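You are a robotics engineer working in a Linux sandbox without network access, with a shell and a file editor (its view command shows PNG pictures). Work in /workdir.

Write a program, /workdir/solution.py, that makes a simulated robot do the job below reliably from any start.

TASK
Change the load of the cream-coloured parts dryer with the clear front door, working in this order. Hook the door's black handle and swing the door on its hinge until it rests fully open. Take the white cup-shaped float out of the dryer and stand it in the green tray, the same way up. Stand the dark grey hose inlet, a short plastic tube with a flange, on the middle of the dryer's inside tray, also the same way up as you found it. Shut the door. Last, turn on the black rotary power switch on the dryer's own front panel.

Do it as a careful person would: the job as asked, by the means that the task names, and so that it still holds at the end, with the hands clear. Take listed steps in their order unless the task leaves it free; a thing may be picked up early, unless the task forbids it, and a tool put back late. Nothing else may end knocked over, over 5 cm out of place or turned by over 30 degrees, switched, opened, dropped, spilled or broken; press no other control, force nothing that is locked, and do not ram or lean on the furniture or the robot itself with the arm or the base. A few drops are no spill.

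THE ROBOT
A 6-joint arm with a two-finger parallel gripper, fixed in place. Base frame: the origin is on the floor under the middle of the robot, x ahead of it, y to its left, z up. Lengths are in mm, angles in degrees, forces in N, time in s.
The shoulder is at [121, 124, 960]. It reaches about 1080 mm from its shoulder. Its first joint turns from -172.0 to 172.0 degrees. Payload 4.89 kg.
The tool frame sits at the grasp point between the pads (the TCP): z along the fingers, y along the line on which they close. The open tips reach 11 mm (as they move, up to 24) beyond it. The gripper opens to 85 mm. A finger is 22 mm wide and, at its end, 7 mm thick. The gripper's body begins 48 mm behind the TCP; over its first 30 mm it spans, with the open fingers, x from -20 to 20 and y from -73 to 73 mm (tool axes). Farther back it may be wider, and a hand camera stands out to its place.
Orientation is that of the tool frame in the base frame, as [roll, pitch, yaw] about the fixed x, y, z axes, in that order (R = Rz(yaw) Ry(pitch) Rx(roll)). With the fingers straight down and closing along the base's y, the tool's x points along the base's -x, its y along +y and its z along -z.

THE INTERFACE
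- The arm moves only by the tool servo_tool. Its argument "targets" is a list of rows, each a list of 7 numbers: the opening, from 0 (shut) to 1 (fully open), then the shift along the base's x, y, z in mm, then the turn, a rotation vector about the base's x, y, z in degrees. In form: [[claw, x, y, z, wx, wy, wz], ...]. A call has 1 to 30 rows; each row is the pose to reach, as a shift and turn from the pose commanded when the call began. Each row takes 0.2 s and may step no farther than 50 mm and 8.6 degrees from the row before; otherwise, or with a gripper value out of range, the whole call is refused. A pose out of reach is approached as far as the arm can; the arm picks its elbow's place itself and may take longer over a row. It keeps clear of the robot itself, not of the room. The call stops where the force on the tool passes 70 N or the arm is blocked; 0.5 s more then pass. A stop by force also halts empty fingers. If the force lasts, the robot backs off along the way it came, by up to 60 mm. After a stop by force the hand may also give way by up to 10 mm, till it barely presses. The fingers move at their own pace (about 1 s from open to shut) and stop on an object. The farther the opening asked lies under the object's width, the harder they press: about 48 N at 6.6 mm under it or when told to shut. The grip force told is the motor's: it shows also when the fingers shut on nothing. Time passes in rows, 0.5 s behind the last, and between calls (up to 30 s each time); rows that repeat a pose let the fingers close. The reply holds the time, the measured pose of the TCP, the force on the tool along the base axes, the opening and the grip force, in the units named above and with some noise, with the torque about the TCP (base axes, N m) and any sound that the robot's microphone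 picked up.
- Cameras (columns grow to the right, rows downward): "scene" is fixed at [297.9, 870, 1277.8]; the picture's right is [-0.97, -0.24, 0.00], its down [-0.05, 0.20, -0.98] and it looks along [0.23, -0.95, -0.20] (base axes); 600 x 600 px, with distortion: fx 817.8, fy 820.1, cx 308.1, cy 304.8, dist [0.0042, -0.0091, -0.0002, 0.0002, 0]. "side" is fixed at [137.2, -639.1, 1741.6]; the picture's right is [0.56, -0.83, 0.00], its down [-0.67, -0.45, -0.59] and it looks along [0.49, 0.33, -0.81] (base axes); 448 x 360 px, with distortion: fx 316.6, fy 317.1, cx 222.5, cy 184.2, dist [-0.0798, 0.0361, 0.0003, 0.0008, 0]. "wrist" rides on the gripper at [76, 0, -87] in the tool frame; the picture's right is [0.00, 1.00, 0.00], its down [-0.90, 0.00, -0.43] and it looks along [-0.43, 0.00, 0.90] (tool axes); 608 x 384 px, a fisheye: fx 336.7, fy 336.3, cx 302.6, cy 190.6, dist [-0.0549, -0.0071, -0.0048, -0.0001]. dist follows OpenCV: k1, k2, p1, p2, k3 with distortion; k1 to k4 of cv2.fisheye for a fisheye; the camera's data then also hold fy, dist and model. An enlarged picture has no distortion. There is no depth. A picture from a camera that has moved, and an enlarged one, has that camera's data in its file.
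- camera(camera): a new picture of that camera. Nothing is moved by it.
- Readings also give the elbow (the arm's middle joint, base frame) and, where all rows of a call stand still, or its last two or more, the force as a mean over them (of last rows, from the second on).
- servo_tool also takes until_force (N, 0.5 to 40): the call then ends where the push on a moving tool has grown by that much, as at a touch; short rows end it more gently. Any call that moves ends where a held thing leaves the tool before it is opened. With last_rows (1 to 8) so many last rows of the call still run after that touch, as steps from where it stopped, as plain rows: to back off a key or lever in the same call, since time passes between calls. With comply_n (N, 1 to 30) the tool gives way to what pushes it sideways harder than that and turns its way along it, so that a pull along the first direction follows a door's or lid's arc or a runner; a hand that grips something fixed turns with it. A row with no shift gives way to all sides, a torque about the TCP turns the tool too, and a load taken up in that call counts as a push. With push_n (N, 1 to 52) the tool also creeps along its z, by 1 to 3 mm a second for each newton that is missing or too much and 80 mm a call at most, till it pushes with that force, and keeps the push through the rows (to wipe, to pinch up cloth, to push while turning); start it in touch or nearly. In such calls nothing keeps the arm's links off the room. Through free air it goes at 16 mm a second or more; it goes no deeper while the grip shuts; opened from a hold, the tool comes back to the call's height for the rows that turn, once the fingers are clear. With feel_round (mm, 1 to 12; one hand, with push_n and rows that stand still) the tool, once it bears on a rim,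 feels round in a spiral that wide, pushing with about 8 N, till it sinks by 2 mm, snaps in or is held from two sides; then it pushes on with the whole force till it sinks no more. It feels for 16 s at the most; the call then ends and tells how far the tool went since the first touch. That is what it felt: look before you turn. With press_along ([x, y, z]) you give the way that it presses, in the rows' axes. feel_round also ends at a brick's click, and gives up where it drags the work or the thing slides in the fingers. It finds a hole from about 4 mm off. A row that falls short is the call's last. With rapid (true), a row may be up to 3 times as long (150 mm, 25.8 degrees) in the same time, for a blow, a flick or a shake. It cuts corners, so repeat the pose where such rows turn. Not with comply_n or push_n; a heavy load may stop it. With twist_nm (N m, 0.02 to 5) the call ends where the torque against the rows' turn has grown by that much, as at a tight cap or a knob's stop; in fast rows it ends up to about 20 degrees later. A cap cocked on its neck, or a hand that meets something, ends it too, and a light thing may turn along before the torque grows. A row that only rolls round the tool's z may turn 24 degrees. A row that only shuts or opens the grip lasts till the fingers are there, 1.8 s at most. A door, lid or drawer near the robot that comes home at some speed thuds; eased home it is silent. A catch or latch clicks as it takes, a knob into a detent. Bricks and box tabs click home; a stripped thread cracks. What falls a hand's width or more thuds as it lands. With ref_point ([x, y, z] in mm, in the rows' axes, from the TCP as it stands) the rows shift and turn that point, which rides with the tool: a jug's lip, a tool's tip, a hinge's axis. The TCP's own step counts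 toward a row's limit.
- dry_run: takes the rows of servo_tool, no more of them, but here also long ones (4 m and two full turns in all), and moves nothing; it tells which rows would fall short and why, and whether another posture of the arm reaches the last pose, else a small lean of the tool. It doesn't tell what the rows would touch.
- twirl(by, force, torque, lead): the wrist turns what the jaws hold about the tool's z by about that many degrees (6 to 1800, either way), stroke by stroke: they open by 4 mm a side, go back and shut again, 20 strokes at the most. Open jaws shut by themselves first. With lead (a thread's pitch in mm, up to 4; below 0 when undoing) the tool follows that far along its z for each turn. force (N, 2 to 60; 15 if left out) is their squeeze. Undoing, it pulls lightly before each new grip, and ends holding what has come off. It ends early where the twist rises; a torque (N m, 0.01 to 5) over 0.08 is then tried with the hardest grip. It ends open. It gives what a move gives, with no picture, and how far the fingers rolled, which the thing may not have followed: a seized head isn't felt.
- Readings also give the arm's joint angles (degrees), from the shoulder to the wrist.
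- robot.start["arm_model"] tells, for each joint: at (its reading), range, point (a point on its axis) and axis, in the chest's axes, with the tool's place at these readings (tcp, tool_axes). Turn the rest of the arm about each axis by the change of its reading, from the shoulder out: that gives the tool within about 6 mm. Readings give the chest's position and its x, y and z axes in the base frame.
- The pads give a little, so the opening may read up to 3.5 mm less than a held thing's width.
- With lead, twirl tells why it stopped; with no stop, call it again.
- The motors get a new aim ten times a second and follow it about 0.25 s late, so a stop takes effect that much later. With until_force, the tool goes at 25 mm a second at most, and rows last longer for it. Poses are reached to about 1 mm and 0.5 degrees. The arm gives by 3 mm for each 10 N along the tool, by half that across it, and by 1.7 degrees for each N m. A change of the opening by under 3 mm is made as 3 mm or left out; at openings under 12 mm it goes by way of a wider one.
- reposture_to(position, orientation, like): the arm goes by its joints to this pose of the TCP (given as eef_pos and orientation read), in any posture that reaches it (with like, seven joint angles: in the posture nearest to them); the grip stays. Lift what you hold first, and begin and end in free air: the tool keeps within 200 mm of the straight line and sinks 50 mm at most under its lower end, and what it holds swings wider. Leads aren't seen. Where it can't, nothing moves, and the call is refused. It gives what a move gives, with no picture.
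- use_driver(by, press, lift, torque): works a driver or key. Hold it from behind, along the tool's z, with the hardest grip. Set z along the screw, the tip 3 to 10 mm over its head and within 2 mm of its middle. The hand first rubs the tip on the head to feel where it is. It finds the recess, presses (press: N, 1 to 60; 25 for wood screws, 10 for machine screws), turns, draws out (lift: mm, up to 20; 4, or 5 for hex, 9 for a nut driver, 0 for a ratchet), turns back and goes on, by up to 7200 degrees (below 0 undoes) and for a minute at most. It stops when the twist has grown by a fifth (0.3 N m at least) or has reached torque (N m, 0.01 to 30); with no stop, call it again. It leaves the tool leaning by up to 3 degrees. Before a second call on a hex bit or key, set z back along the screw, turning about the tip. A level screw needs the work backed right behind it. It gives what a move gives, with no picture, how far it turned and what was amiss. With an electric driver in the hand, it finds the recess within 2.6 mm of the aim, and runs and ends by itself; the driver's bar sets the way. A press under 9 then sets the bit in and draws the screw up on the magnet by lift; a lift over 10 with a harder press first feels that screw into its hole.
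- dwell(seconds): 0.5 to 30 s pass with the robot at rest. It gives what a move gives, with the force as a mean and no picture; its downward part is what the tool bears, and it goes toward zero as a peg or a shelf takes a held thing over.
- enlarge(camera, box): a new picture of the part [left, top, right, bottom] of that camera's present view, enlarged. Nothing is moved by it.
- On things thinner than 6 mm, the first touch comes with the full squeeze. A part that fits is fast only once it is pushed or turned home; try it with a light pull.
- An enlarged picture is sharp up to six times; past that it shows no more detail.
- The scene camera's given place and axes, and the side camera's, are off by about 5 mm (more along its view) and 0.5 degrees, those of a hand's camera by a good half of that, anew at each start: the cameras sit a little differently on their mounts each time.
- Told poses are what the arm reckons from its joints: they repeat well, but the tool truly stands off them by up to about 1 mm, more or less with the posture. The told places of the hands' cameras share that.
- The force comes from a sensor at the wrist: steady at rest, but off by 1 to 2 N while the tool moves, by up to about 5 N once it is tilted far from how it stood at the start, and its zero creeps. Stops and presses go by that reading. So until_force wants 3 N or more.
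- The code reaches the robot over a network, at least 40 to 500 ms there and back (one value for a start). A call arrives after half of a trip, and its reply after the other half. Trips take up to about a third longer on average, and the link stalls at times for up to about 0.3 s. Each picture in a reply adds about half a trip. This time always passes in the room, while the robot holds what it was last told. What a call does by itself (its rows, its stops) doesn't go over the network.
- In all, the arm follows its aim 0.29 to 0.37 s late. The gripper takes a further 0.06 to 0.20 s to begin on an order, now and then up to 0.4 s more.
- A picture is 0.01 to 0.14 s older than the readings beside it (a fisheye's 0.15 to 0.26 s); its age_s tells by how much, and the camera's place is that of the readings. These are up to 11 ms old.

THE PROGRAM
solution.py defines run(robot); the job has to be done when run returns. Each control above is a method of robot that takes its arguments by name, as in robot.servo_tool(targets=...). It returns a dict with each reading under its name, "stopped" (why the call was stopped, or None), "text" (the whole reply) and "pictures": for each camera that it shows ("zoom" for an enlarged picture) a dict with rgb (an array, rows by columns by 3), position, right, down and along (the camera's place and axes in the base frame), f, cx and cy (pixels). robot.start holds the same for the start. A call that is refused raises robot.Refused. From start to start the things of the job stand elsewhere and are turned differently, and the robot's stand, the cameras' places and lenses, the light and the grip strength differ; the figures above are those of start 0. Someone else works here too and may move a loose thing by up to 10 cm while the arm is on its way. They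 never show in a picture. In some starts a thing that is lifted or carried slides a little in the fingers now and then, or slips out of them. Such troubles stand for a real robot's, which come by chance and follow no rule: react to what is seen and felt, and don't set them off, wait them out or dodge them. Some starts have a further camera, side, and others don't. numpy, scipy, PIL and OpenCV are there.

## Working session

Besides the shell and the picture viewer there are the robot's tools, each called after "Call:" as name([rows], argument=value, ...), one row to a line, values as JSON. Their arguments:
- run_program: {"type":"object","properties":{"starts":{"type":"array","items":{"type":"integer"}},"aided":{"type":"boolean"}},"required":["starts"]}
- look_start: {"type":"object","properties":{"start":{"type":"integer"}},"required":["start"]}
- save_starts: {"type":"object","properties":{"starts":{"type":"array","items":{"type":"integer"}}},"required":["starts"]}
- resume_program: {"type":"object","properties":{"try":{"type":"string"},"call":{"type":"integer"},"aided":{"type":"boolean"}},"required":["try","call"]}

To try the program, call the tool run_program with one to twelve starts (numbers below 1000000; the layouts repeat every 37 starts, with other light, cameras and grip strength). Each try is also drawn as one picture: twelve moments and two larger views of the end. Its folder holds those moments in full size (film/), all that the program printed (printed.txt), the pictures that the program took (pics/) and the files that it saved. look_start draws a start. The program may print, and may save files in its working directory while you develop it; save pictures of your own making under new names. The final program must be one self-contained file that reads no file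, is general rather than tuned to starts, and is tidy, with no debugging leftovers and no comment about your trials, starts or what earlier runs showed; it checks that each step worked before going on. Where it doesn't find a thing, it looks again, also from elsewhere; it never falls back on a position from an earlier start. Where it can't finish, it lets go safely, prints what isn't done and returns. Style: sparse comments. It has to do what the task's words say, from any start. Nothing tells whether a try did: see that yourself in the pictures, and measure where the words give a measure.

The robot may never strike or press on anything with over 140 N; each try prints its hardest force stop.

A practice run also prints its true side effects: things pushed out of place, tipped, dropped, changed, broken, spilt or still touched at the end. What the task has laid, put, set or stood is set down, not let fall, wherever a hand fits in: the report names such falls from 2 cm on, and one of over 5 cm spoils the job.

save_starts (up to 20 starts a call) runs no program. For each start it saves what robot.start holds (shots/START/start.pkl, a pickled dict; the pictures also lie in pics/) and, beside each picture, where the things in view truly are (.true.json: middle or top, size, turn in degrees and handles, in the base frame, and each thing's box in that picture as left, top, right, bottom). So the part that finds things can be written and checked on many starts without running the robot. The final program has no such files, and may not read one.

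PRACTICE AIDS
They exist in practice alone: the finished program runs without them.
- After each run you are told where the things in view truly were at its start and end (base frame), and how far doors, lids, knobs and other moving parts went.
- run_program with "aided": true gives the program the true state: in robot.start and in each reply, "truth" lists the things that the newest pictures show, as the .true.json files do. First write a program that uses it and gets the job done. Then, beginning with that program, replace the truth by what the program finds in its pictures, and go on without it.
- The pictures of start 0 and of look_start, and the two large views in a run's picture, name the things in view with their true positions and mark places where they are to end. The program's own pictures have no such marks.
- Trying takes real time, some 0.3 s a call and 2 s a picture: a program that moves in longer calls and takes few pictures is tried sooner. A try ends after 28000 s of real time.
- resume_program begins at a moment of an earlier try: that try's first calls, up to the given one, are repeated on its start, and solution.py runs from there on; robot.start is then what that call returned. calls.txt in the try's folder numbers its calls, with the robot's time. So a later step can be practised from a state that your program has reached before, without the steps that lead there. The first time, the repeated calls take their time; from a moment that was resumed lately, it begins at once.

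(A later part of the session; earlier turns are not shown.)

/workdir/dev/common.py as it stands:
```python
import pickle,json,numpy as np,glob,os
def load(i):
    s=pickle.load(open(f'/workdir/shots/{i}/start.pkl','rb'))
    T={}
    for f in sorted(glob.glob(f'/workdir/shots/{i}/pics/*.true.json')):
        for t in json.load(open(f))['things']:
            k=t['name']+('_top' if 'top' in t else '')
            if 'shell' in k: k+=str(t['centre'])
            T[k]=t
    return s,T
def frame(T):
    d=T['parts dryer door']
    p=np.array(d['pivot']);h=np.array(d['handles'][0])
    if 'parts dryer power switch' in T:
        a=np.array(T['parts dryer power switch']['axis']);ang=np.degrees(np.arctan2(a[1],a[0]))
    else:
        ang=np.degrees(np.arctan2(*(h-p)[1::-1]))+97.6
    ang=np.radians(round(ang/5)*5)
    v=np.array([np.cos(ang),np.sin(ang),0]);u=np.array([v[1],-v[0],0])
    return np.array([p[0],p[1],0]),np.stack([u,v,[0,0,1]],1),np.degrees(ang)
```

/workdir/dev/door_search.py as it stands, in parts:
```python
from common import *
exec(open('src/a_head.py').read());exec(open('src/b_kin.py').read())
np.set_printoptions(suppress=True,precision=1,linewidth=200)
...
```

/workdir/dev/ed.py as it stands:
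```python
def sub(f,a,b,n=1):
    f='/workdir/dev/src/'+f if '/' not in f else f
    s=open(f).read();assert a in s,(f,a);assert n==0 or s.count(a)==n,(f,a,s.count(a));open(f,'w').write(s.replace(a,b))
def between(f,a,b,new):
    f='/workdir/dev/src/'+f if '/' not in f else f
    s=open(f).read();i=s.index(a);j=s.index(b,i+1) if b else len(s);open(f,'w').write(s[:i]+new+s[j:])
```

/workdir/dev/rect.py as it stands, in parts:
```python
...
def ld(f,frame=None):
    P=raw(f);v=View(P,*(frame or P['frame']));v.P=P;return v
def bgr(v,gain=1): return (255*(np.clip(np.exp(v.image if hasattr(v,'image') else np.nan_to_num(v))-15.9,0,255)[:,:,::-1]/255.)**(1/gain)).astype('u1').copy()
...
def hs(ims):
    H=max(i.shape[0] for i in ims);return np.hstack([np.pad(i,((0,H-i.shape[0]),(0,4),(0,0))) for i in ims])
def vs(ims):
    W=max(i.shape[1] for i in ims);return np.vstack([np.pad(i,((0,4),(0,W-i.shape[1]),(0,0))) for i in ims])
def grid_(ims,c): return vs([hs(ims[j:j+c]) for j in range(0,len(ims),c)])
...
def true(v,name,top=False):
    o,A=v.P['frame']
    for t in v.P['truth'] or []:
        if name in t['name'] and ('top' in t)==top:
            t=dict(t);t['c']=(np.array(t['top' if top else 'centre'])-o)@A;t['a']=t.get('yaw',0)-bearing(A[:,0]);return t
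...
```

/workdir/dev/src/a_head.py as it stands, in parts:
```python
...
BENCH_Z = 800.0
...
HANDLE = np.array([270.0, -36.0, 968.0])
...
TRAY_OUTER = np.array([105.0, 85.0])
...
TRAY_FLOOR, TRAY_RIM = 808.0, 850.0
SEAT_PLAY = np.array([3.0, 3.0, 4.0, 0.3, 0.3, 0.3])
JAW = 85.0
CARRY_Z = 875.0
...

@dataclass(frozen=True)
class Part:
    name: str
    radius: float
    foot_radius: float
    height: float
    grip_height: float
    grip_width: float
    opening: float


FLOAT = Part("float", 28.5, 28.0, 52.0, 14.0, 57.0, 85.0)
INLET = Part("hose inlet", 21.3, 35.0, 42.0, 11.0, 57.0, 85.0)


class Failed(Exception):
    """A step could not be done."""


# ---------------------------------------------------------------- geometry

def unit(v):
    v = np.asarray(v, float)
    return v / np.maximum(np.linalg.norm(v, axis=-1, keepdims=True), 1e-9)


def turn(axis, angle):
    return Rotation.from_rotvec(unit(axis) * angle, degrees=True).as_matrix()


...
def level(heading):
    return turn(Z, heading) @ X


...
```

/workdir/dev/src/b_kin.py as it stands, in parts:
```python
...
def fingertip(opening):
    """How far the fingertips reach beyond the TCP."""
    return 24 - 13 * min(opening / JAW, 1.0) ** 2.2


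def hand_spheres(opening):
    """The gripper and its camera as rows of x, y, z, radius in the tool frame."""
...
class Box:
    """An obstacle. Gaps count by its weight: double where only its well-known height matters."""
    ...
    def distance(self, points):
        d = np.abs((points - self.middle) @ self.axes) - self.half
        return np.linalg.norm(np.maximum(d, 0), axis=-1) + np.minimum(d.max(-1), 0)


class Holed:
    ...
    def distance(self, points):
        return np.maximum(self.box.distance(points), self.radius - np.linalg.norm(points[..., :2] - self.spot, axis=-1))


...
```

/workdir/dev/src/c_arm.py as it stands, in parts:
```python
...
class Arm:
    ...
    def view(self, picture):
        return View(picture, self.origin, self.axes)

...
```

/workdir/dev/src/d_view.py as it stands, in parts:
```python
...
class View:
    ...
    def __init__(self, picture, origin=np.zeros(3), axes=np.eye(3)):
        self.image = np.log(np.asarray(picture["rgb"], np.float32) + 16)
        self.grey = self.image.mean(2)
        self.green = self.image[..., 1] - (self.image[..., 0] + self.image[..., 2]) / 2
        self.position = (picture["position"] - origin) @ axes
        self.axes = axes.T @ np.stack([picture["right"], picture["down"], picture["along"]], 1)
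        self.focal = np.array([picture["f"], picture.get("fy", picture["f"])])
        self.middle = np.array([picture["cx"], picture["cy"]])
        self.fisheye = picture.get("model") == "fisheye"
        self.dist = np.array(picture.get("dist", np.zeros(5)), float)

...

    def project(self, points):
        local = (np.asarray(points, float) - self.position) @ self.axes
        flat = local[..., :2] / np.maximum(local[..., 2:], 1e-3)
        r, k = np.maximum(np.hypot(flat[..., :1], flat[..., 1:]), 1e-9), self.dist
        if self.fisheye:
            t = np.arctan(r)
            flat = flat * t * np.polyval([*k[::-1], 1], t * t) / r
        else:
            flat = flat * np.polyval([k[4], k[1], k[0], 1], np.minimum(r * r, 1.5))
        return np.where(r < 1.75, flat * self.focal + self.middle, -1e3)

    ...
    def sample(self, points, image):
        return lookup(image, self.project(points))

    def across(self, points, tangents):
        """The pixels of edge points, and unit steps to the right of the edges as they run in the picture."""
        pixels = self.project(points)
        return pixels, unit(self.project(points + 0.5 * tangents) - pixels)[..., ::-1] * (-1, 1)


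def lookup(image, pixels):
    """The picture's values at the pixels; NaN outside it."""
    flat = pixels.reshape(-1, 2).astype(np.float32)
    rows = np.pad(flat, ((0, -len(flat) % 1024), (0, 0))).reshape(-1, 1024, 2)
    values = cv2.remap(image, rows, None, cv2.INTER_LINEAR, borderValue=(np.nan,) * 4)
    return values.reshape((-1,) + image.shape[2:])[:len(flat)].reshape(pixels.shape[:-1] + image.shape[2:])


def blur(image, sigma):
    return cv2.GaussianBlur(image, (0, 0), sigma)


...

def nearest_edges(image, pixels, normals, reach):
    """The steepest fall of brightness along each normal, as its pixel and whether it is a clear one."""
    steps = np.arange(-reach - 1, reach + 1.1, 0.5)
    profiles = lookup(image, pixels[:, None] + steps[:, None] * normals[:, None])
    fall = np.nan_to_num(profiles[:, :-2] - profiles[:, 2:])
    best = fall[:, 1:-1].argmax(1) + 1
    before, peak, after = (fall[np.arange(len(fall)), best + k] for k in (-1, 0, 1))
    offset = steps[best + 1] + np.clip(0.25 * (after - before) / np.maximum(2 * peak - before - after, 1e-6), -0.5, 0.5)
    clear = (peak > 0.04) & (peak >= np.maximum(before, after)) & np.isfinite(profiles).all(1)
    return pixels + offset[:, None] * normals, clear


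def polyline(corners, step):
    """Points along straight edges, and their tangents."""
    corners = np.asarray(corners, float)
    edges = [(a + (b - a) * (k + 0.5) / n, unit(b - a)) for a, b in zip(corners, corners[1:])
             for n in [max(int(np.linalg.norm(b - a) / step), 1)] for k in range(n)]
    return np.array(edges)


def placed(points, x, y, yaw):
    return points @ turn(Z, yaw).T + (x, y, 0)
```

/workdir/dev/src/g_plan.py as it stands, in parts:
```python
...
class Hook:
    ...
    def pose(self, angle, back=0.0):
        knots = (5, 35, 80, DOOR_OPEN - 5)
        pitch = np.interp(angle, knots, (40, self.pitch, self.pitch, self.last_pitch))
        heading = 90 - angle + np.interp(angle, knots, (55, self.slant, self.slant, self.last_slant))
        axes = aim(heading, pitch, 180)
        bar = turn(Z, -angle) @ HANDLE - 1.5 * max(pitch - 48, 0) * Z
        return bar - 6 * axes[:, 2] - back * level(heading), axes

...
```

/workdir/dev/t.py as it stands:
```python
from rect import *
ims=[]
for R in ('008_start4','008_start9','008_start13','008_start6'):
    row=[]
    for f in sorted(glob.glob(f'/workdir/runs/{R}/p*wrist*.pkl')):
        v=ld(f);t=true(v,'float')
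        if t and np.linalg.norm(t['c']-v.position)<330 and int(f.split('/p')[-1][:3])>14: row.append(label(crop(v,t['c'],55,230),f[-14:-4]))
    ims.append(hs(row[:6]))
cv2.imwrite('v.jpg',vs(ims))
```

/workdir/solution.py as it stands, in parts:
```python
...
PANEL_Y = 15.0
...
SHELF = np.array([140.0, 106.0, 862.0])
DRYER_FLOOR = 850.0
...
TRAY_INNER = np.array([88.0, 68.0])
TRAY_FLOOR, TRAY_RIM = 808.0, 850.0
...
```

View /workdir/dev/v.jpg

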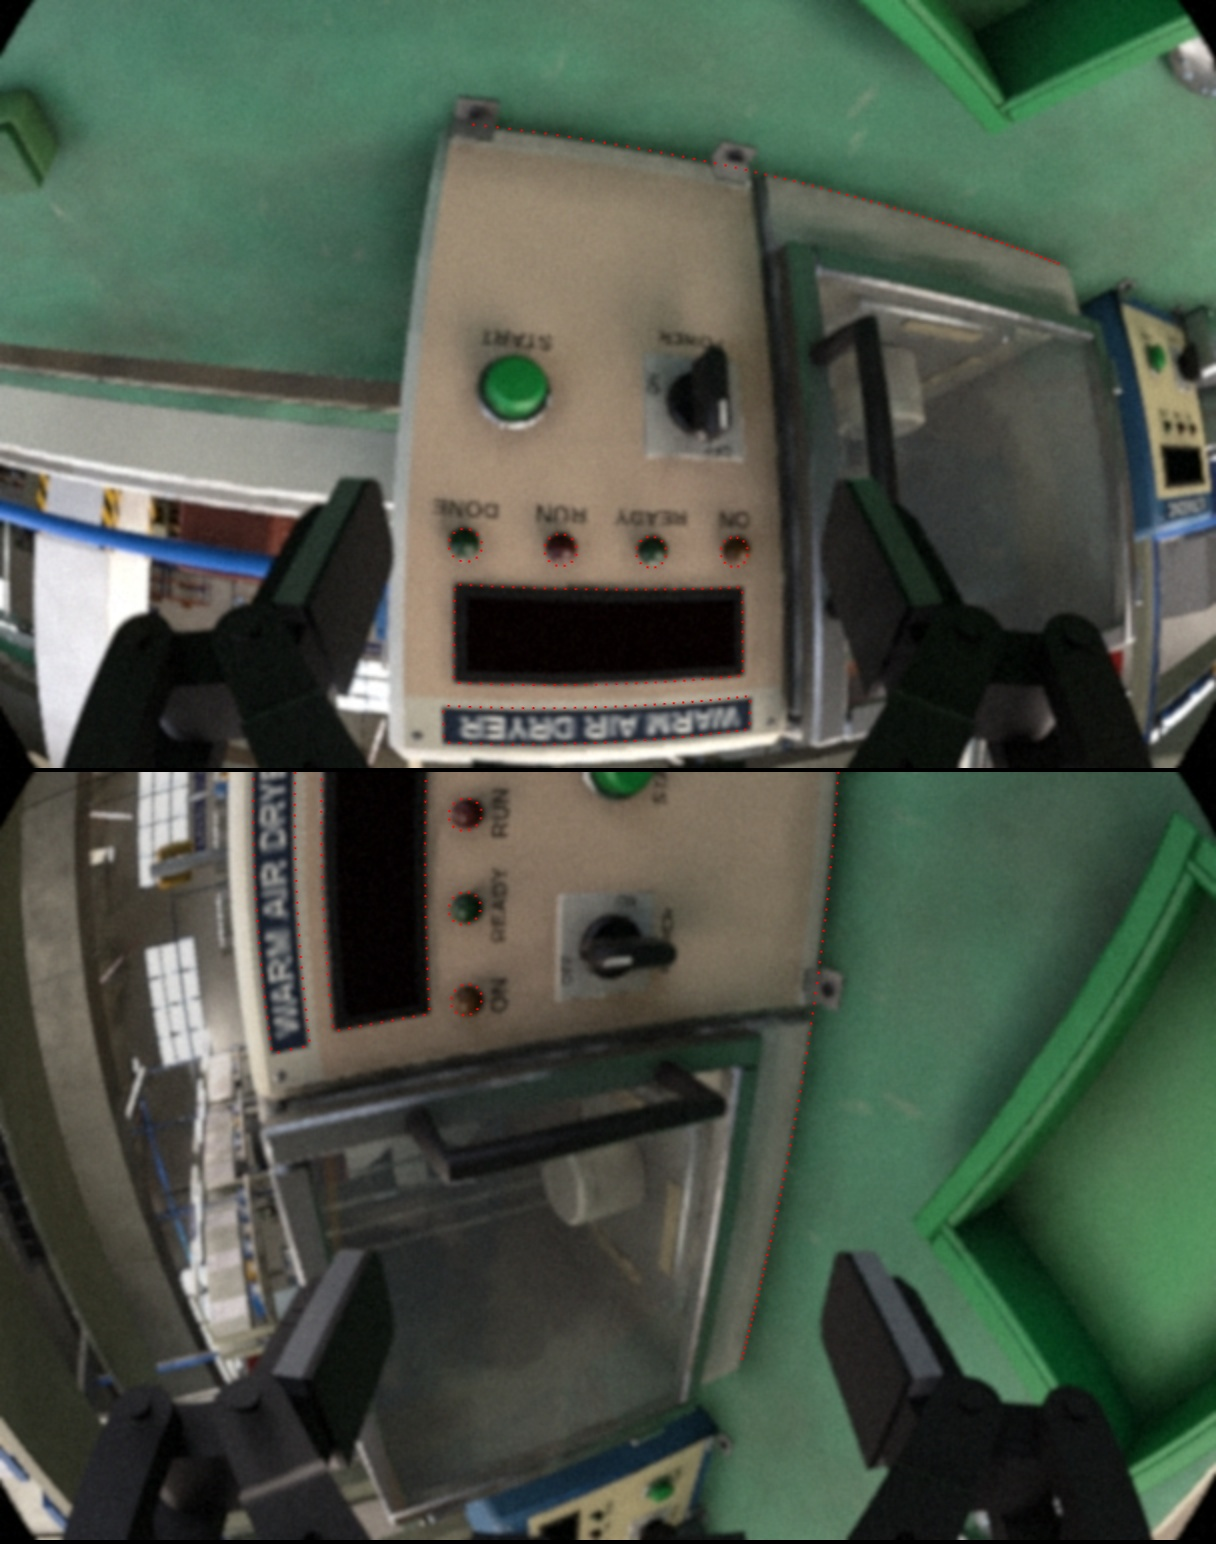

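```bash
cd /workdir/dev; python -c "
from rect import *
print(true(ld('/workdir/runs/008_start4/p022_wrist.pkl'),'float').keys())"; sed -i "s/ and 'box' in t//" t.py; python t.py && echo ok
```

```text
okTraceback (most recent call last):
  File "<string>", line 3, in <module>
    print(true(ld('/workdir/runs/008_start4/p022_wrist.pkl'),'float').keys())
               ~~^^^^^^^^^^^^^^^^^^^^^^^^^^^^^^^^^^^^^^^^^^^
  File "/workdir/dev/rect.py", line 9, in ld
    P=raw(f);v=View(P,*(frame or P['frame']));v.P=P;return v
  File "/workdir/dev/rect.py", line 5, in raw
    P=pickle.load(open(f,'rb'))
                  ~~~~^^^^^^^^
FileNotFoundError: [Errno 2] No such file or directory: '/workdir/runs/008_start4/p022_wrist.pkl'
```

View /workdir/dev/v.jpg

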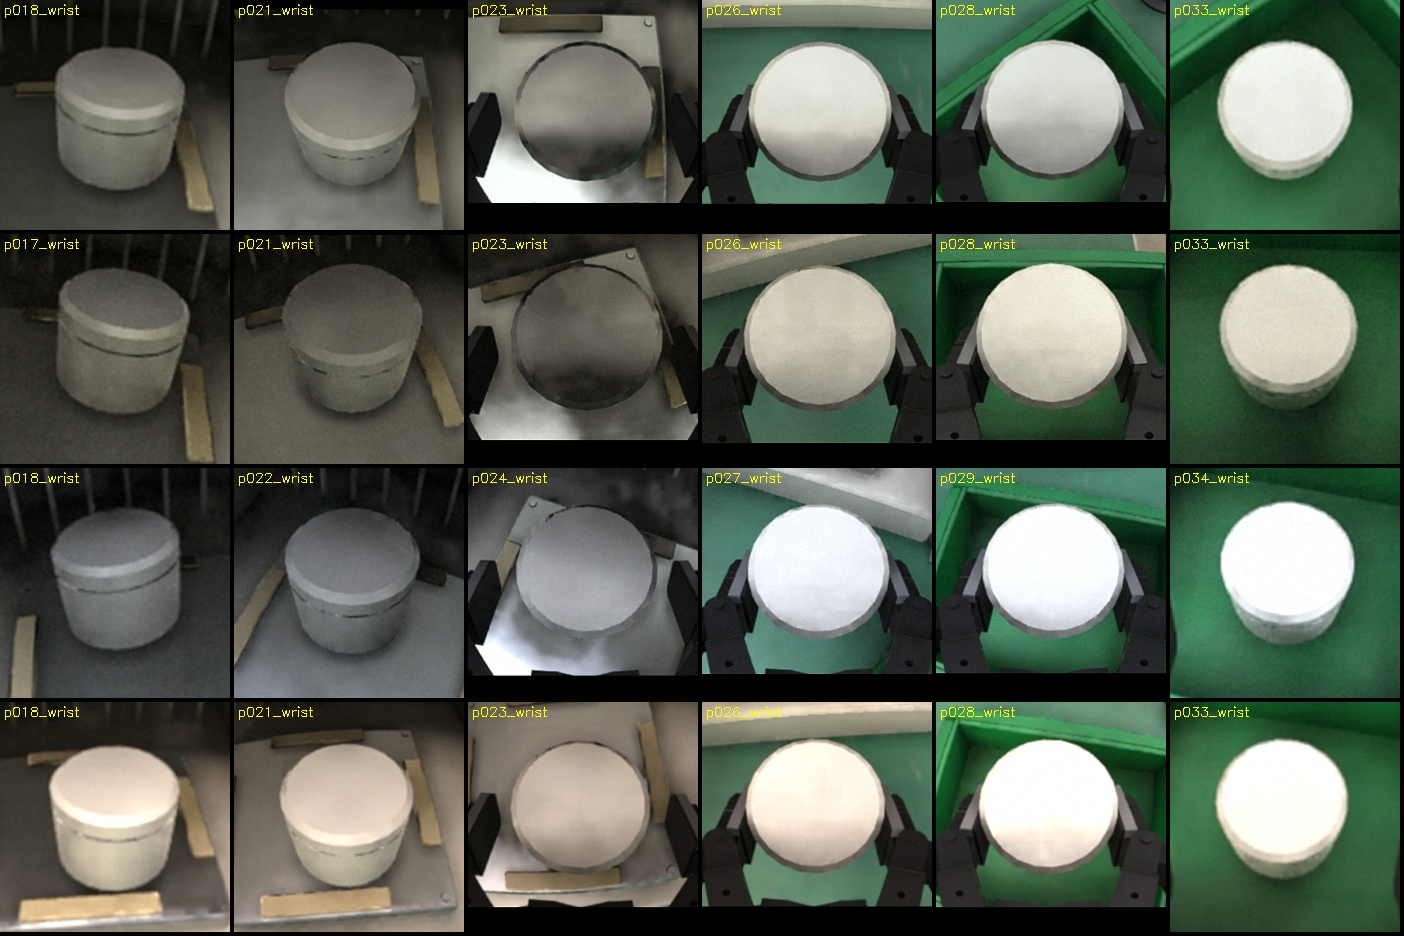

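```bash
cd /workdir/dev; cat >> rect.py <<'E'
def tcp(v): o,A=v.P['frame'];return (v.P['reading']['eef_pos']-o)@A
E
cat > t.py <<'E'
from rect import *
ims=[]
for R in ('008_start4','008_start9','008_start13','008_start6','008_start3'):
    vv=[ld(f) for f in sorted(glob.glob(f'/workdir/runs/{R}/p*wrist.pkl'))]
    v=[v for v in vv if abs(tcp(v)[0]-520)<3][-1]
    g=np.stack(np.meshgrid(np.arange(0,1050,2.),np.arange(100,-380,-2.),[815.]),-1)[:,:,0]
    m=np.nan_to_num(v.sample(g,blur(v.green,1)))
    ims.append(hs([bgr(v.sample(g,v.image)),cv2.applyColorMap(np.clip((m+.1)*230,0,255).astype('u1'),cv2.COLORMAP_TURBO)]))
    print(np.median(m[50:200]))
cv2.imwrite('v.jpg',vs(ims))
import common
D=[]
for i in range(37):
    s,T=common.load(i);c=np.array(T['hose inlet']['centre'])
    for k,t in T.items():
        if 'size' in t and len(t['size'])==3 and k!='hose inlet':
            h=np.array(t['size'])/2;D.append((round(float(Box(-h,h,(*t['centre'][:2],c[2]),t.get('yaw',0)).distance(c))),i,k[-12:]))
print(sorted(D)[:14])
E
python t.py
```

```text
0.26672748
0.27061403
0.23148811
0.2359832
0.23509152
[(52, 23, 'acking plate'), (53, 12, 'acking plate'), (54, 34, 'ch good tray'), (60, 17, 'ch good tray'), (61, 13, 'ch good tray'), (63, 5, 'ch good tray'), (64, 2, 'acking plate'), (65, 3, 'acking plate'), (66, 14, 'acking plate'), (67, 28, 'ch good tray'), (68, 23, 'ch good tray'), (68, 25, 'ch good tray'), (69, 30, 'ch good tray'), (70, 0, 'ch good tray')]
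```

View /workdir/dev/v.jpg

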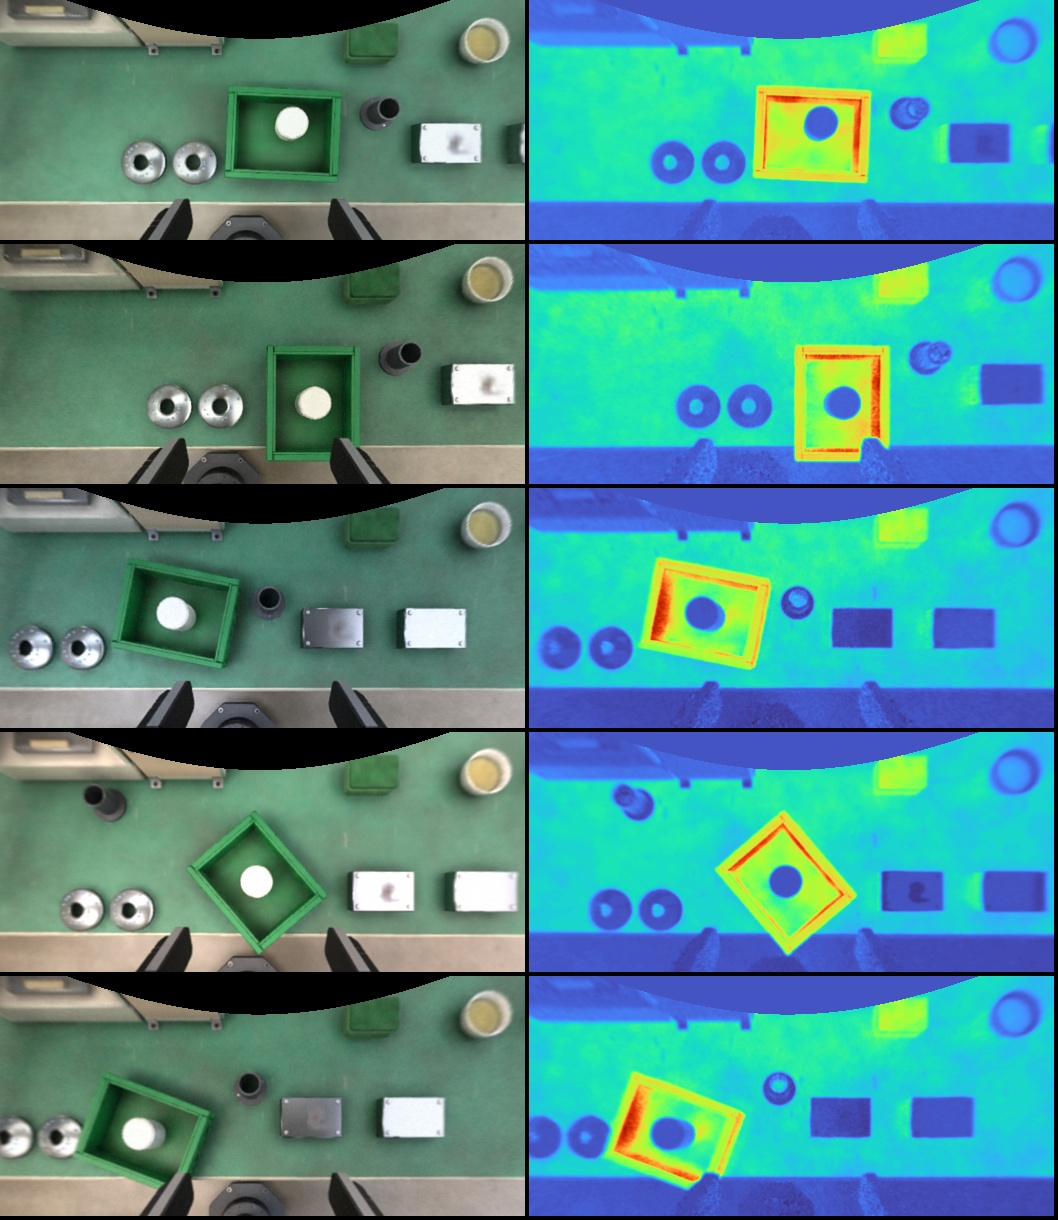

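```bash
cd /workdir/dev; python - <<'E'
from ed import *
between('a_head.py','@dataclass(frozen=True)\nclass Part','class Failed','''@dataclass(frozen=True)
class Part:
    """A round part. Its outline and the rims that show as edges are (radius, height) pairs."""

    name: str
    outline: tuple
    rims: tuple
    radius: float
    foot_radius: float
    height: float
    grip_height: float
    squeeze: float
    opening: float


FLOAT = Part("float", outline=((26, 0), (28.5, 3), (28.8, 49), (26, 52)), rims=((27.5, 1), (28.8, 49), (26, 52)),
             radius=28.5, foot_radius=28.5, height=52, grip_height=14, squeeze=52, opening=85)
INLET = Part("hose inlet", outline=((35, 0), (35, 5), (21.3, 6), (21.3, 42)),
             rims=((34.6, 2.5), (21.3, 42), (18.3, 42), (18.3, 0)),
             radius=21.3, foot_radius=35, height=42, grip_height=11, squeeze=45, opening=78)


''')
sub('d_view.py','''        self.position = (picture["position"]''','''        self.veil = np.zeros_like(self.grey)
        self.position = (picture["position"]''')
sub('d_view.py','''    def project(self, points):''','''    def cover(self, spheres):
        """Marks the part of the picture that the spheres span as unseen."""
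        corners = (spheres[:, None, :3] + spheres[:, None, 3:] * np.r_[np.eye(3), -np.eye(3)]).reshape(-1, 3)
        pixels = self.project(corners)
        cv2.fillConvexPoly(self.veil, cv2.convexHull(pixels[pixels[:, 0] > -999].astype(np.int32)), np.nan)

    def soft(self, image, sigma):
        return blur(image, sigma) + (self.veil if image.ndim == 2 else self.veil[..., None])

    def scale(self, point):
        return self.focal[0] / np.linalg.norm(point - self.position, axis=-1)

    def project(self, points):''')
sub('d_view.py','''def nearest_edges(''','''def polish(score, start, steps, rounds=3):
    """Climbs from start in ever smaller steps; score rates many rows of values at once."""
    values, steps = np.array(start, float), np.array(steps, float)
    moves = np.array(list(itertools.product(*[(0, -1, 1) if step else (0,) for step in steps])))
    for _ in range(8 * rounds):
        scores = score(values + moves * steps)
        values = values + moves[scores.argmax()] * steps
        if scores.argmax() == 0:
            steps, rounds = steps / 2, rounds - 1
        if not rounds:
            break
    return scores.max(), values


def mean_seen(values, least=0.5):
    """Means along the last axis without the NaNs, marked down where too small a share is left."""
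    return np.nansum(values, -1) / np.maximum(np.isfinite(values).sum(-1), least * values.shape[-1])


def edge_fit(view, points, tangents, sigma):
    """How well the picture's colours change across, and not along, each edge point: -1 to 1."""
    if sigma not in view.slopes:
        dx, dy = (cv2.Sobel(blur(view.image, sigma), -1, *order, scale=sigma / 8) for order in ((1, 0), (0, 1)))
        xx, xy, yy = (dx * dx).sum(2), (dx * dy).sum(2), (dy * dy).sum(2)
        view.slopes[sigma] = np.dstack([xx - yy, 2 * xy]) / (xx + yy + 0.03 ** 2 + view.veil)[..., None]
    pixels, normals = view.across(points, tangents)
    slopes = lookup(view.slopes[sigma], pixels)
    return slopes[..., 0] * (2 * normals[..., 0] ** 2 - 1) + slopes[..., 1] * 2 * normals.prod(-1)


def nearest_edges(''')
sub('d_view.py','''        self.veil = np.zeros_like(self.grey)
''','''        self.veil, self.slopes = np.zeros_like(self.grey), {}
''')
E
cat > src/f_things.py <<'E'
def bench_grid(z):
    return np.moveaxis(np.mgrid[-200:1200:CELL, -400:200:CELL, z:z + 1][..., 0], 0, -1)


def mat_green(view):
    """How green the bench's mat shows to this camera."""
    green = view.sample(bench_grid(BENCH_Z)[:, 30:95], view.soft(view.green, 1.5))
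    return float(np.median(green[green > 0.1]))


def find_tray(view, mat):
    """The tray's x, y and yaw from its deeper green, or None."""
    def contrast(places):
        scores = []
        for place in places:
            points, inward = placed(rim[:, 0], *place), placed(np.cross(Z, rim[:, 1]), 0, 0, place[2])
            near = ((points - view.position) * inward).sum(1) > 0
            points[near, 2] = BENCH_Z + 3
            scores.append(np.nansum([view.sample(points + d * inward, deep) - view.sample(points - d * inward, deep)
                                     for d in (1.5, 4, 9)]))
        return np.array(scores)

    (a, b), deep = TRAY_OUTER, np.clip((view.soft(view.green, 1.0) / mat - 1.25) / 0.6, 0, 1)
    rim = polyline([(x, y, TRAY_RIM) for x, y in ((a, b), (-a, b), (-a, -b), (a, -b), (a, b))], 6)
    grid = bench_grid(TRAY_RIM - 10)
    plan = np.nan_to_num(view.sample(grid, deep), nan=0.2)
    patch, yaws, matches = np.moveaxis(np.mgrid[-40:41, -40:41, 0:1][..., 0], 0, -1) * CELL, range(0, 180, 6), []
    for yaw in yaws:
        depth = (np.abs(placed(patch, 0, 0, -yaw)[..., :2]) - TRAY_OUTER).max(-1)
        matches.append(cv2.filter2D(plan, -1, np.select([depth < -18, depth < 0, depth < 18], [0.2, 1, -0.7])))
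    k, i, j = np.unravel_index(np.argmax(matches), np.shape(matches))
    score, place = polish(contrast, (*grid[i, j, :2], yaws[k]), (6, 6, 3), 4)
    on_rim = view.sample(placed(rim[:, 0] + 7 * np.cross(Z, rim[:, 1]), *place), deep)
    return place if mean_seen(on_rim, 0.6) > 0.7 and score > 0.8 * len(rim) else None


def door_angle(view, angles):
    """The angle, of the given ones, at which the door's handle and frame fit best, and how well."""
    def fit(angles):
        eye = np.array([view.position @ turn(Z, -angle) for angle in angles[:, 0]])
        flank = 6 * unit(np.cross(Z, eye - HANDLE))[:, None]
        points = np.concatenate([bar[:, 0] + flank, bar[:, 0] - flank, frame[:, 0] + 0 * flank], 1)
        swings = np.array([turn(Z, angle) for angle in angles[:, 0]])
        edges = edge_fit(view, points @ swings, np.r_[bar[:, 1], bar[:, 1], frame[:, 1]] @ swings, 1.2)
        left, middle, right = (view.sample((bar[:, 0] + k * flank) @ swings, grey) for k in (-1.5, 0, 1.5))
        return (mean_seen(edges, 0.3) + mean_seen(np.tanh(4 * (np.minimum(left, right) - middle)), 0.3)) / 2

    bar, grey = polyline([HANDLE - 48 * Z, HANDLE + 48 * Z], 2), view.soft(view.grey, 1.2)
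    frame = polyline([(20, 0, 873), (261, 0, 873), (261, 0, 1064), (20, 0, 1064)], 8)
    angles = np.array(angles, float)[:, None]
    score, (angle,) = polish(fit, angles[fit(angles).argmax()], (0.5,))
    return angle, score


def part_fit(view, part, middles, ups, sigma):
    """How well the part's edges show in the view, for each row of middles and axes."""
    feet = middles - part.height / 2 * ups
    high = ((view.position - feet) * ups).sum(1)
    toward = view.position - feet - high[:, None] * ups
    far = np.linalg.norm(toward, axis=1)
    frames = np.stack([unit(toward), np.cross(ups, unit(toward)), ups], 1)

    ring = np.array([level(a) for a in range(0, 360, 12)])
    points = np.concatenate([radius * ring + height * Z for radius, height in part.rims])
    tangents = np.tile(np.cross(Z, ring), (len(part.rims), 1))
    graze = np.minimum(part.radius / np.maximum(far, 1), 1)[:, None]
    flanks = np.stack([part.radius * (graze * X + side * np.sqrt(1 - graze ** 2) * Y) + height * Z
                       for side in (-1, 1) for height in np.arange(8, part.height - 3, 4)], 1)
    points = np.concatenate([np.broadcast_to(points, (len(feet),) + points.shape), flanks], 1)
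    tangents = np.r_[tangents, [Z] * flanks.shape[1]]

    sight = unit((far[:, None] * X + high[:, None] * Z)[:, None] - points)
    weight = np.linalg.norm(np.cross(sight, tangents), axis=-1)
    radii, heights = np.transpose(part.outline)
    for distance in (3, 9, 18, 30, 45):
        x, y, z = np.moveaxis(points + distance * sight, -1, 0)
        weight[np.hypot(x, y) < np.interp(z, heights, radii, 0, 0) - 0.5] = 0
    fit = edge_fit(view, feet[:, None] + points @ frames, tangents @ frames, sigma)
    return np.nansum(fit * weight, 1) / np.maximum((np.isfinite(fit) * weight).sum(1), 0.7 * weight.sum(1))


E
cat >> rect.py <<'E'
def ldc(f):
    v=ld(f);o,A=v.P['frame'];r=v.P['reading']
    if 'wrist' in f:
        v.tool=tcp(v),A.T@Rotation.from_euler('xyz',r['orientation'],degrees=True).as_matrix();cover_fingers(v,v.tool,r['gripper_width'])
    return v
E
cat >> src/d_view.py <<'E'
def cover_fingers(view, pose, opening):
    spheres = hand_spheres(opening)
    spheres = spheres[np.abs(spheres[:, 0]) < 20]
    depth = fingertip(opening) - spheres[:, 2]
    groups = [(side * spheres[:, 1] > opening / 2) & (depth < 46) for side in (-1, 1)]
    groups += [(side * spheres[:, 1] >= 0) & (depth > 42) & (depth < 100) for side in (-1, 1)]
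    for group in groups:
        view.cover(np.c_[pose[0] + spheres[group, :3] @ pose[1].T, spheres[group, 3] + 3])


E
cat > t_tray.py <<'E'
from rect import *
import time
for R in sorted(glob.glob('/workdir/runs/00[68]*')):
    F=sorted(glob.glob(R+'/p*wrist.pkl'));vv=[ldc(f) for f in F]
    sv=[v for v in vv if abs(tcp(v)[0]-520)<3]
    if not sv: continue
    mat=mat_green(sv[0]);out=[]
    for f,v in zip(F,vv):
        t=true(v,'good tray')
        if not t: continue
        t0=time.time();p=find_tray(v,mat);dt=time.time()-t0
        if p is None: out.append(f[-12:-10]+':-') if v in sv else 0;continue
        out.append('%s:%.0f,%.0f,%.0f'%(f[-12:-10],*(p[:2]-t['c'][:2]),(p[2]-t['a']+90)%180-90))
    print(R[-11:],round(mat,2),' '.join(out))
print(dt)
cv2.imwrite('v.jpg',grid_([cv2.addWeighted(bgr(v),1,np.dstack([0*v.grey,0*v.grey,np.isnan(v.veil)*90]).astype('u1'),1,0) for v in (vv[0],vv[1],vv[2],vv[7])],2))
E
python t_tray.py
```

```text
Traceback (most recent call last):
  File "/workdir/dev/t_tray.py", line 7, in <module>
    mat=mat_green(sv[0]);out=[]
  File "/workdir/dev/src/f_things.py", line 7, in mat_green
    green = view.sample(bench_grid(BENCH_Z)[:, 30:95], view.soft(view.green, 1.5))
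                        ~~~~~~~~~~^^^^^^^^^
  File "/workdir/dev/src/f_things.py", line 2, in bench_grid
    return np.moveaxis(np.mgrid[-200:1200:CELL, -400:200:CELL, z:z + 1][..., 0], 0, -1)
                                          ^^^^
NameError: name 'CELL' is not defined
```

View /workdir/dev/v.jpg

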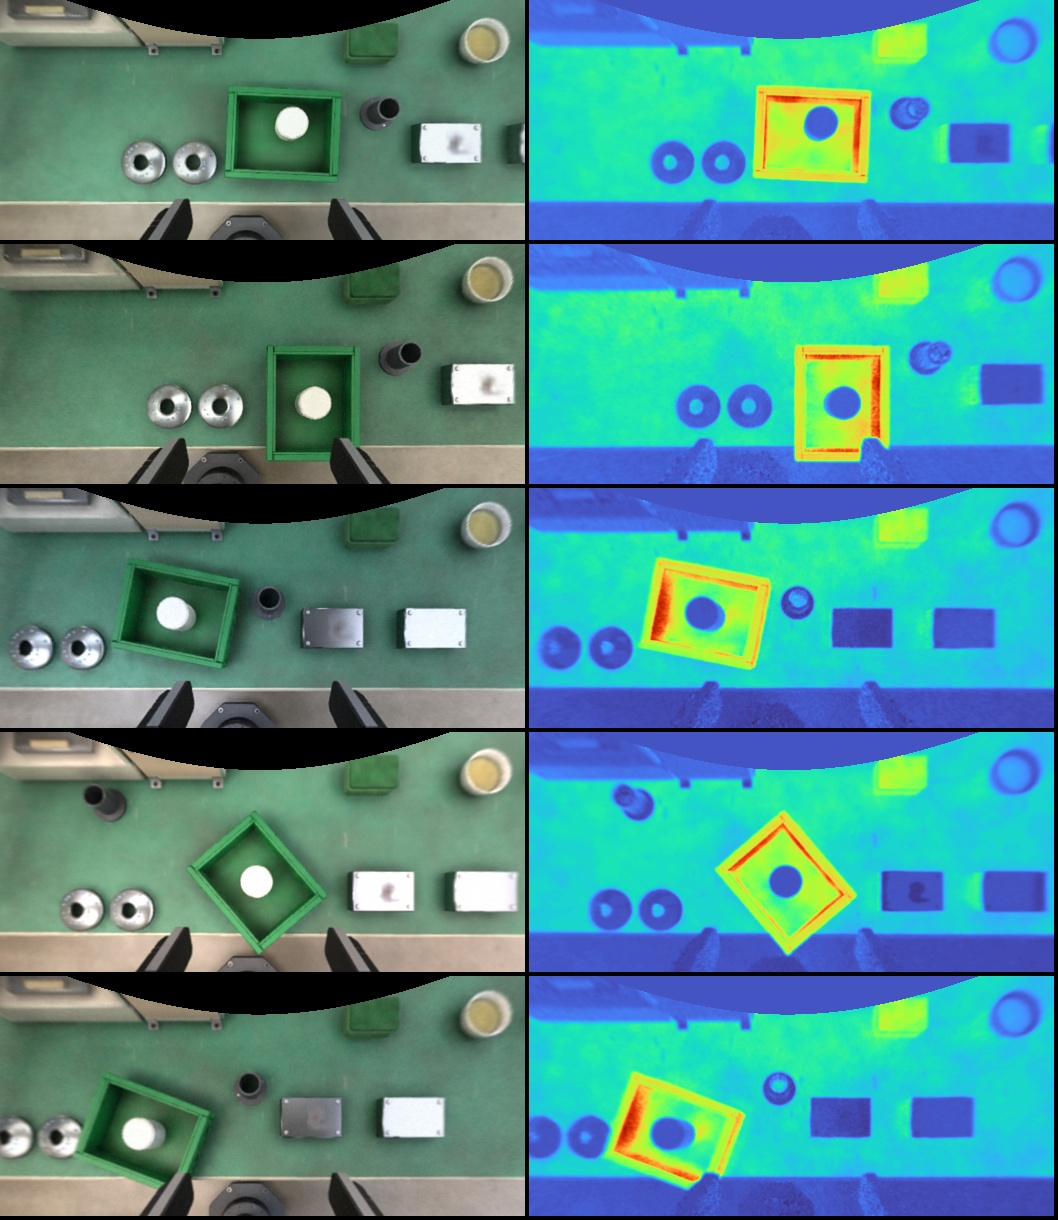

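```bash
cd /workdir/dev; sed -i 's/^JAW = 85.0/CELL = 4.0\nJAW = 85.0/' src/a_head.py; rm v.jpg; python t_tray.py; cat > t_door.py <<'E'
from rect import *
for R in sorted(glob.glob('/workdir/runs/00[68]*')):
    out=[]
    for f in sorted(glob.glob(R+'/p*wrist.pkl')):
        v=ldc(f);t=true(v,'dryer door')
        if not t or not 26<v.P['reading']['gripper_width']<30: continue
        a,s=door_angle(v,np.arange(0,111,.5));A=np.arange(0,111,.5);b,s2=door_angle(v,A[abs(A-t['now'])>3])
        out.append('%.0f: %.1f %.2f (%.2f)'%(t['now'],a,s,s2))
    print(R[-11:],' | '.join(out))
E
python t_door.py
```

```text
/006_start1 0.24 23:-3,1,0 36:-4,2,0 41:-4,2,0 44:-3,1,0
/006_start2 0.25 02:-2,-2,-0 04:27,7,90 07:1,-2,-1 23:6,2,0 37:3,3,-0 42:3,1,0 44:6,2,-0
006_start26 0.25 02:2,-6,0 23:-4,4,0 36:-0,3,-0 41:-0,3,-0 44:-3,4,0
/006_start3 0.24 02:1,-3,0 23:3,3,0 36:-1,-0,0 41:-1,0,0 44:4,3,0
008_start10 0.28 15:1,3,0 29:0,-1,0 34:-1,1,0 36:1,2,0
008_start11 0.25 15:3,0,0 29:3,-0,0 34:2,-1,1 36:2,0,1
008_start12 0.28 15:-1,0,0 33:-1,1,0 38:-0,2,0 41:-2,1,0
008_start13 0.23 15:2,5,-0 29:1,1,-0 34:1,2,-0 36:2,4,-0 38:-0,3,0 40:1,1,0 43:2,3,1
/008_start3 0.24 15:4,3,0 31:-1,-0,0 36:-1,-0,0 39:3,3,0 53:3,3,0
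008_start32 0.28 15:-4,3,-0 27:-3,2,-0 32:-2,2,0 34:-6,3,-0 36:-2,2,0 46:-5,3,-0
/008_start4 0.27 15:-0,-2,-1 28:-2,-0,-1 33:-2,-1,-1 36:-1,-1,-1
/008_start5 0.27 15:-1,-1,0 36:-5,-2,0 39:-0,0,0 41:3,-2,1 46:4,-1,1
/008_start6 0.24 15:0,1,-0 28:0,-2,-1 33:-0,-3,-0 36:0,1,-0 52:1,0,-0
/008_start7 0.27 15:1,3,0 27:1,0,1 32:1,1,0 34:1,3,0 48:0,3,0
/008_start9 0.27 15:1,1,1 28:3,-1,0 33:4,-0,0 36:0,2,1
0.1595311164855957
/006_start1 0: 96.2 0.66 (0.66) | 110: 109.4 0.87 (0.23)
/006_start2 0: 0.5 0.72 (0.65) | 110: 110.5 0.87 (0.22)
006_start26 0: -0.4 0.70 (0.59) | 110: 109.4 0.84 (0.21) | 110: 109.4 0.83 (0.23) | -0: -0.2 0.77 (0.63)
/006_start3 0: 0.2 0.77 (0.58) | 110: 110.0 0.82 (0.07)
008_start10 0: 0.0 0.67 (0.65) | 110: 110.1 0.84 (0.20)
008_start11 0: 0.6 0.75 (0.69) | 110: 110.8 0.85 (0.19)
008_start12 0: 97.5 0.66 (0.66) | 110: 109.6 0.85 (0.19)
008_start13 0: 0.0 0.71 (0.58) | 110: 109.9 0.84 (0.20)
/008_start3 0: 0.1 0.77 (0.55) | 110: 109.9 0.83 (0.19)
008_start32 0: -0.1 0.67 (0.61) | 110: 109.8 0.83 (0.18)
/008_start4 0: -0.4 0.83 (0.62) | 110: 110.0 0.90 (0.23)
/008_start5 0: -0.2 0.75 (0.64) | 110: 109.8 0.86 (0.20)
/008_start6 0: -0.4 0.79 (0.63) | 110: 109.5 0.86 (0.16)
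/008_start7 0: 0.4 0.76 (0.67) | 110: 110.1 0.84 (0.21)
/008_start8 0: -0.6 0.75 (0.57) | 110: 109.6 0.89 (0.31)
/008_start9 0: 0.0 0.74 (0.61) | 110: 109.8 0.84 (0.19)
```

```bash
cd /workdir/dev; cat >> src/f_things.py <<'E'
@dataclass
class Sighting:
    part: Part
    middle: np.ndarray
    up: np.ndarray
    fit: float = 1.0

    @property
    def foot(self):
        return self.middle - self.part.height / 2 * self.up

    @property
    def upright(self):
        return self.up[2] > 0.98


def depth_in_tray(points, tray):
    """How far the points lie inside the tray's walls."""
    return (TRAY_INNER - np.abs((points - (*tray[:2], 0)) @ turn(Z, tray[2]))[..., :2]).min(-1)


def floor_under(points, tray):
    x, y = points[..., 0], points[..., 1]
    return np.select([np.abs(points - SHELF)[..., :2].max(-1) < 68, (x > 0) & (x < 280) & (y > PANEL_Y),
                      depth_in_tray(points, tray) > 0], [SHELF[2], DRYER_FLOOR, TRAY_FLOOR], BENCH_Z)


def sharpness(view, point, size):
    """The blur, in pixels, that matches a size at the point."""
    return float(np.clip(np.round(2 * size * view.scale(point)) / 2, 1.0, 5.0))


def find_standing(view, part, spots, tray):
    def fit(rows, size):
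        middles = np.c_[rows[:, :2], floor_under(rows, tray) + part.height / 2]
        return part_fit(view, part, middles, np.tile(Z, (len(rows), 1)), sharpness(view, middles.mean(0), size))

    scores, found = fit(spots, 2.0), []
    for _ in range(4):
        spot = spots[scores.argmax()]
        scores[np.linalg.norm(spots - spot, axis=1) < 9] = -1
        score, spot = polish(lambda rows: fit(rows, 0.8), spot, (1.5, 1.5, 0))
        found.append(Sighting(part, np.r_[spot[:2], floor_under(spot, tray) + part.height / 2], Z, score))
    return max(found, key=lambda s: s.fit)


E
cat > t_part.py <<'E'
from rect import *
import time
for part,name in ((FLOAT,'float'),(INLET,'inlet')):
  for R in sorted(glob.glob('/workdir/runs/008*')):
    out=[]
    for f in sorted(glob.glob(R+'/p*wrist.pkl'))[2:]:
        v=ldc(f);t=true(v,name);tr=true(v,'good tray')
        if tr: tray=np.r_[tr['c'][:2],tr['a']]
        if not t or t['tilt']>3 or abs(t['foot_top_z'][0]-floor_under(t['c'],tray))>2 or np.isnan(v.sample(t['c'],v.veil)): continue
        G=bench_grid(800).reshape(-1,3);d=np.linalg.norm((G-t['c'])[:,:2],axis=1)
        t0=time.time();s=find_standing(v,part,G[d<120],tray);dt=time.time()-t0;s2=find_standing(v,part,G[(d<120)&(d>25)],tray)
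        out.append('%s:%.0f,%.0f %.2f/%.2f'%(f[-12:-10],*(s.middle-t['c'])[:2],s.fit,s2.fit))
    print(R[-7:],' | '.join(out))
print(dt)
E
python t_part.py
```

```text
start10 18:-1,1 0.85/0.29 | 22:-1,0 0.82/0.36 | 24:-1,-0 0.87/0.26 | 34:-1,0 0.81/0.23 | 36:0,0 0.85/0.37
start11 18:2,-0 0.86/0.34 | 22:2,0 0.87/0.36 | 24:2,1 0.75/0.34 | 34:2,-0 0.95/0.27 | 36:2,-0 0.94/0.35 | 38:1,1 0.85/0.46 | 40:11,2 0.57/0.40 | 43:1,1 0.84/0.27
start12 18:-3,3 0.77/0.29 | 22:-3,1 0.57/0.34 | 26:-4,6 0.51/0.26 | 28:-2,0 0.58/0.44 | 38:-2,1 0.76/0.30 | 41:-1,0 0.86/0.34
start13 18:2,2 0.85/0.36 | 22:0,1 0.85/0.36 | 24:1,-0 0.65/0.37 | 34:0,3 0.87/0.31 | 36:1,3 0.93/0.35 | 38:-0,3 0.80/0.30 | 40:2,3 0.78/0.54 | 43:0,3 0.77/0.34
_start3 18:1,-0 0.84/0.28 | 21:1,-1 0.74/0.34 | 24:1,-1 0.67/0.44 | 26:1,-1 0.67/0.34 | 36:2,1 0.95/0.29 | 39:3,2 0.89/0.35 | 53:2,2 0.93/0.35
start32 17:-3,5 0.75/0.31 | 20:-3,3 0.65/0.37 | 22:-1,1 0.70/0.40 | 32:-2,3 0.70/0.29 | 34:-4,3 0.79/0.79 | 36:-7,4 0.58/0.39 | 41:-1,-1 0.57/0.29 | 46:-4,4 0.84/0.84
_start4 18:0,-2 0.81/0.31 | 21:1,1 0.72/0.35 | 23:1,1 0.75/0.34 | 33:0,1 0.96/0.31 | 36:-2,-2 0.94/0.39 | 38:3,0 0.85/0.36 | 43:1,1 0.82/0.39
_start5 18:1,-8 0.65/0.31 | 21:-3,-6 0.65/0.37 | 24:-2,-5 0.67/0.34 | 26:-1,-2 0.68/0.32 | 36:0,0 0.96/0.38 | 39:-0,0 0.89/0.36 | 41:1,1 0.73/0.33 | 43:13,3 0.51/0.46 | 46:1,2 0.76/0.37
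_start6 18:-1,-0 0.83/0.28 | 21:-2,-0 0.72/0.31 | 23:-0,2 0.72/0.38 | 33:0,3 0.96/0.31 | 36:-0,1 0.90/0.42 | 52:0,0 0.91/0.41
_start7 17:1,2 0.79/0.28 | 20:2,0 0.75/0.39 | 22:1,-1 0.83/0.35 | 32:2,-0 0.95/0.25 | 34:2,2 0.95/0.41 | 36:1,-2 0.84/0.39 | 41:5,-6 0.81/0.81 | 48:1,1 0.93/0.35
_start8 
_start9 17:1,8 0.80/0.30 | 21:4,5 0.58/0.38 | 23:2,1 0.54/0.37 | 33:4,-1 0.92/0.37 | 36:1,1 0.94/0.41
start10 15:1,3 0.82/0.29 | 36:0,2 0.81/0.81
start11 15:4,1 0.75/0.37 | 29:2,-1 0.84/0.30 | 34:2,-1 0.82/0.41 | 36:2,2 0.75/0.40 | 38:1,2 0.89/0.37 | 40:1,1 0.90/0.39 | 52:2,0 0.82/0.33
start12 15:8,-1 0.85/0.45 | 33:9,-3 0.83/0.41 | 38:10,-2 0.86/0.36 | 41:7,0 0.86/0.45 | 44:-2,1 0.81/0.32 | 46:-1,-2 0.78/0.38 | 59:-2,1 0.70/0.28
start13 15:-1,2 0.84/0.26 | 29:-2,1 0.89/0.43 | 34:-2,1 0.87/0.39 | 36:1,2 0.84/0.31 | 38:-1,2 0.88/0.31 | 40:-1,1 0.94/0.29 | 52:-0,1 0.85/0.37
_start3 15:2,0 0.83/0.26 | 31:-2,-1 0.87/0.44 | 36:-2,-1 0.87/0.42 | 39:1,0 0.83/0.26 | 42:2,0 0.84/0.24 | 44:1,-1 0.91/0.31 | 47:2,1 0.79/0.23 | 53:1,0 0.81/0.25
start32 15:-4,4 0.77/0.55 | 27:1,2 0.86/0.52 | 32:-3,3 0.86/0.47 | 34:-9,4 0.76/0.55 | 36:-0,1 0.82/0.37 | 38:1,0 0.82/0.30
_start4 15:-3,-3 0.82/0.33 | 28:-4,-1 0.89/0.36 | 33:-4,-1 0.88/0.42 | 36:-3,-3 0.83/0.35 | 38:1,-0 0.89/0.24 | 40:0,0 0.91/0.41 | 52:2,-2 0.86/0.39
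_start5 15:-4,-1 0.80/0.25 | 31:-3,-1 0.89/0.38 | 36:-3,-1 0.83/0.38 | 39:-4,-1 0.79/0.28 | 41:-0,-0 0.90/0.25 | 43:-0,-0 0.92/0.34 | 55:0,-2 0.83/0.33
_start6 15:-4,-2 0.80/0.38 | 28:-5,-1 0.88/0.39 | 33:-5,-1 0.87/0.36 | 36:-4,-2 0.79/0.37 | 38:-1,1 0.89/0.26 | 40:-2,1 0.93/0.29 | 52:6,-2 0.75/0.38
_start7 15:1,2 0.81/0.32 | 32:3,-0 0.74/0.33 | 34:1,3 0.80/0.30 | 36:1,-2 0.83/0.24 | 38:1,-2 0.82/0.28 | 48:-1,3 0.84/0.33
_start8 
_start9 15:4,1 0.79/0.41 | 28:5,2 0.86/0.43 | 33:7,2 0.85/0.43 | 36:3,2 0.79/0.38
0.215559720993042
```

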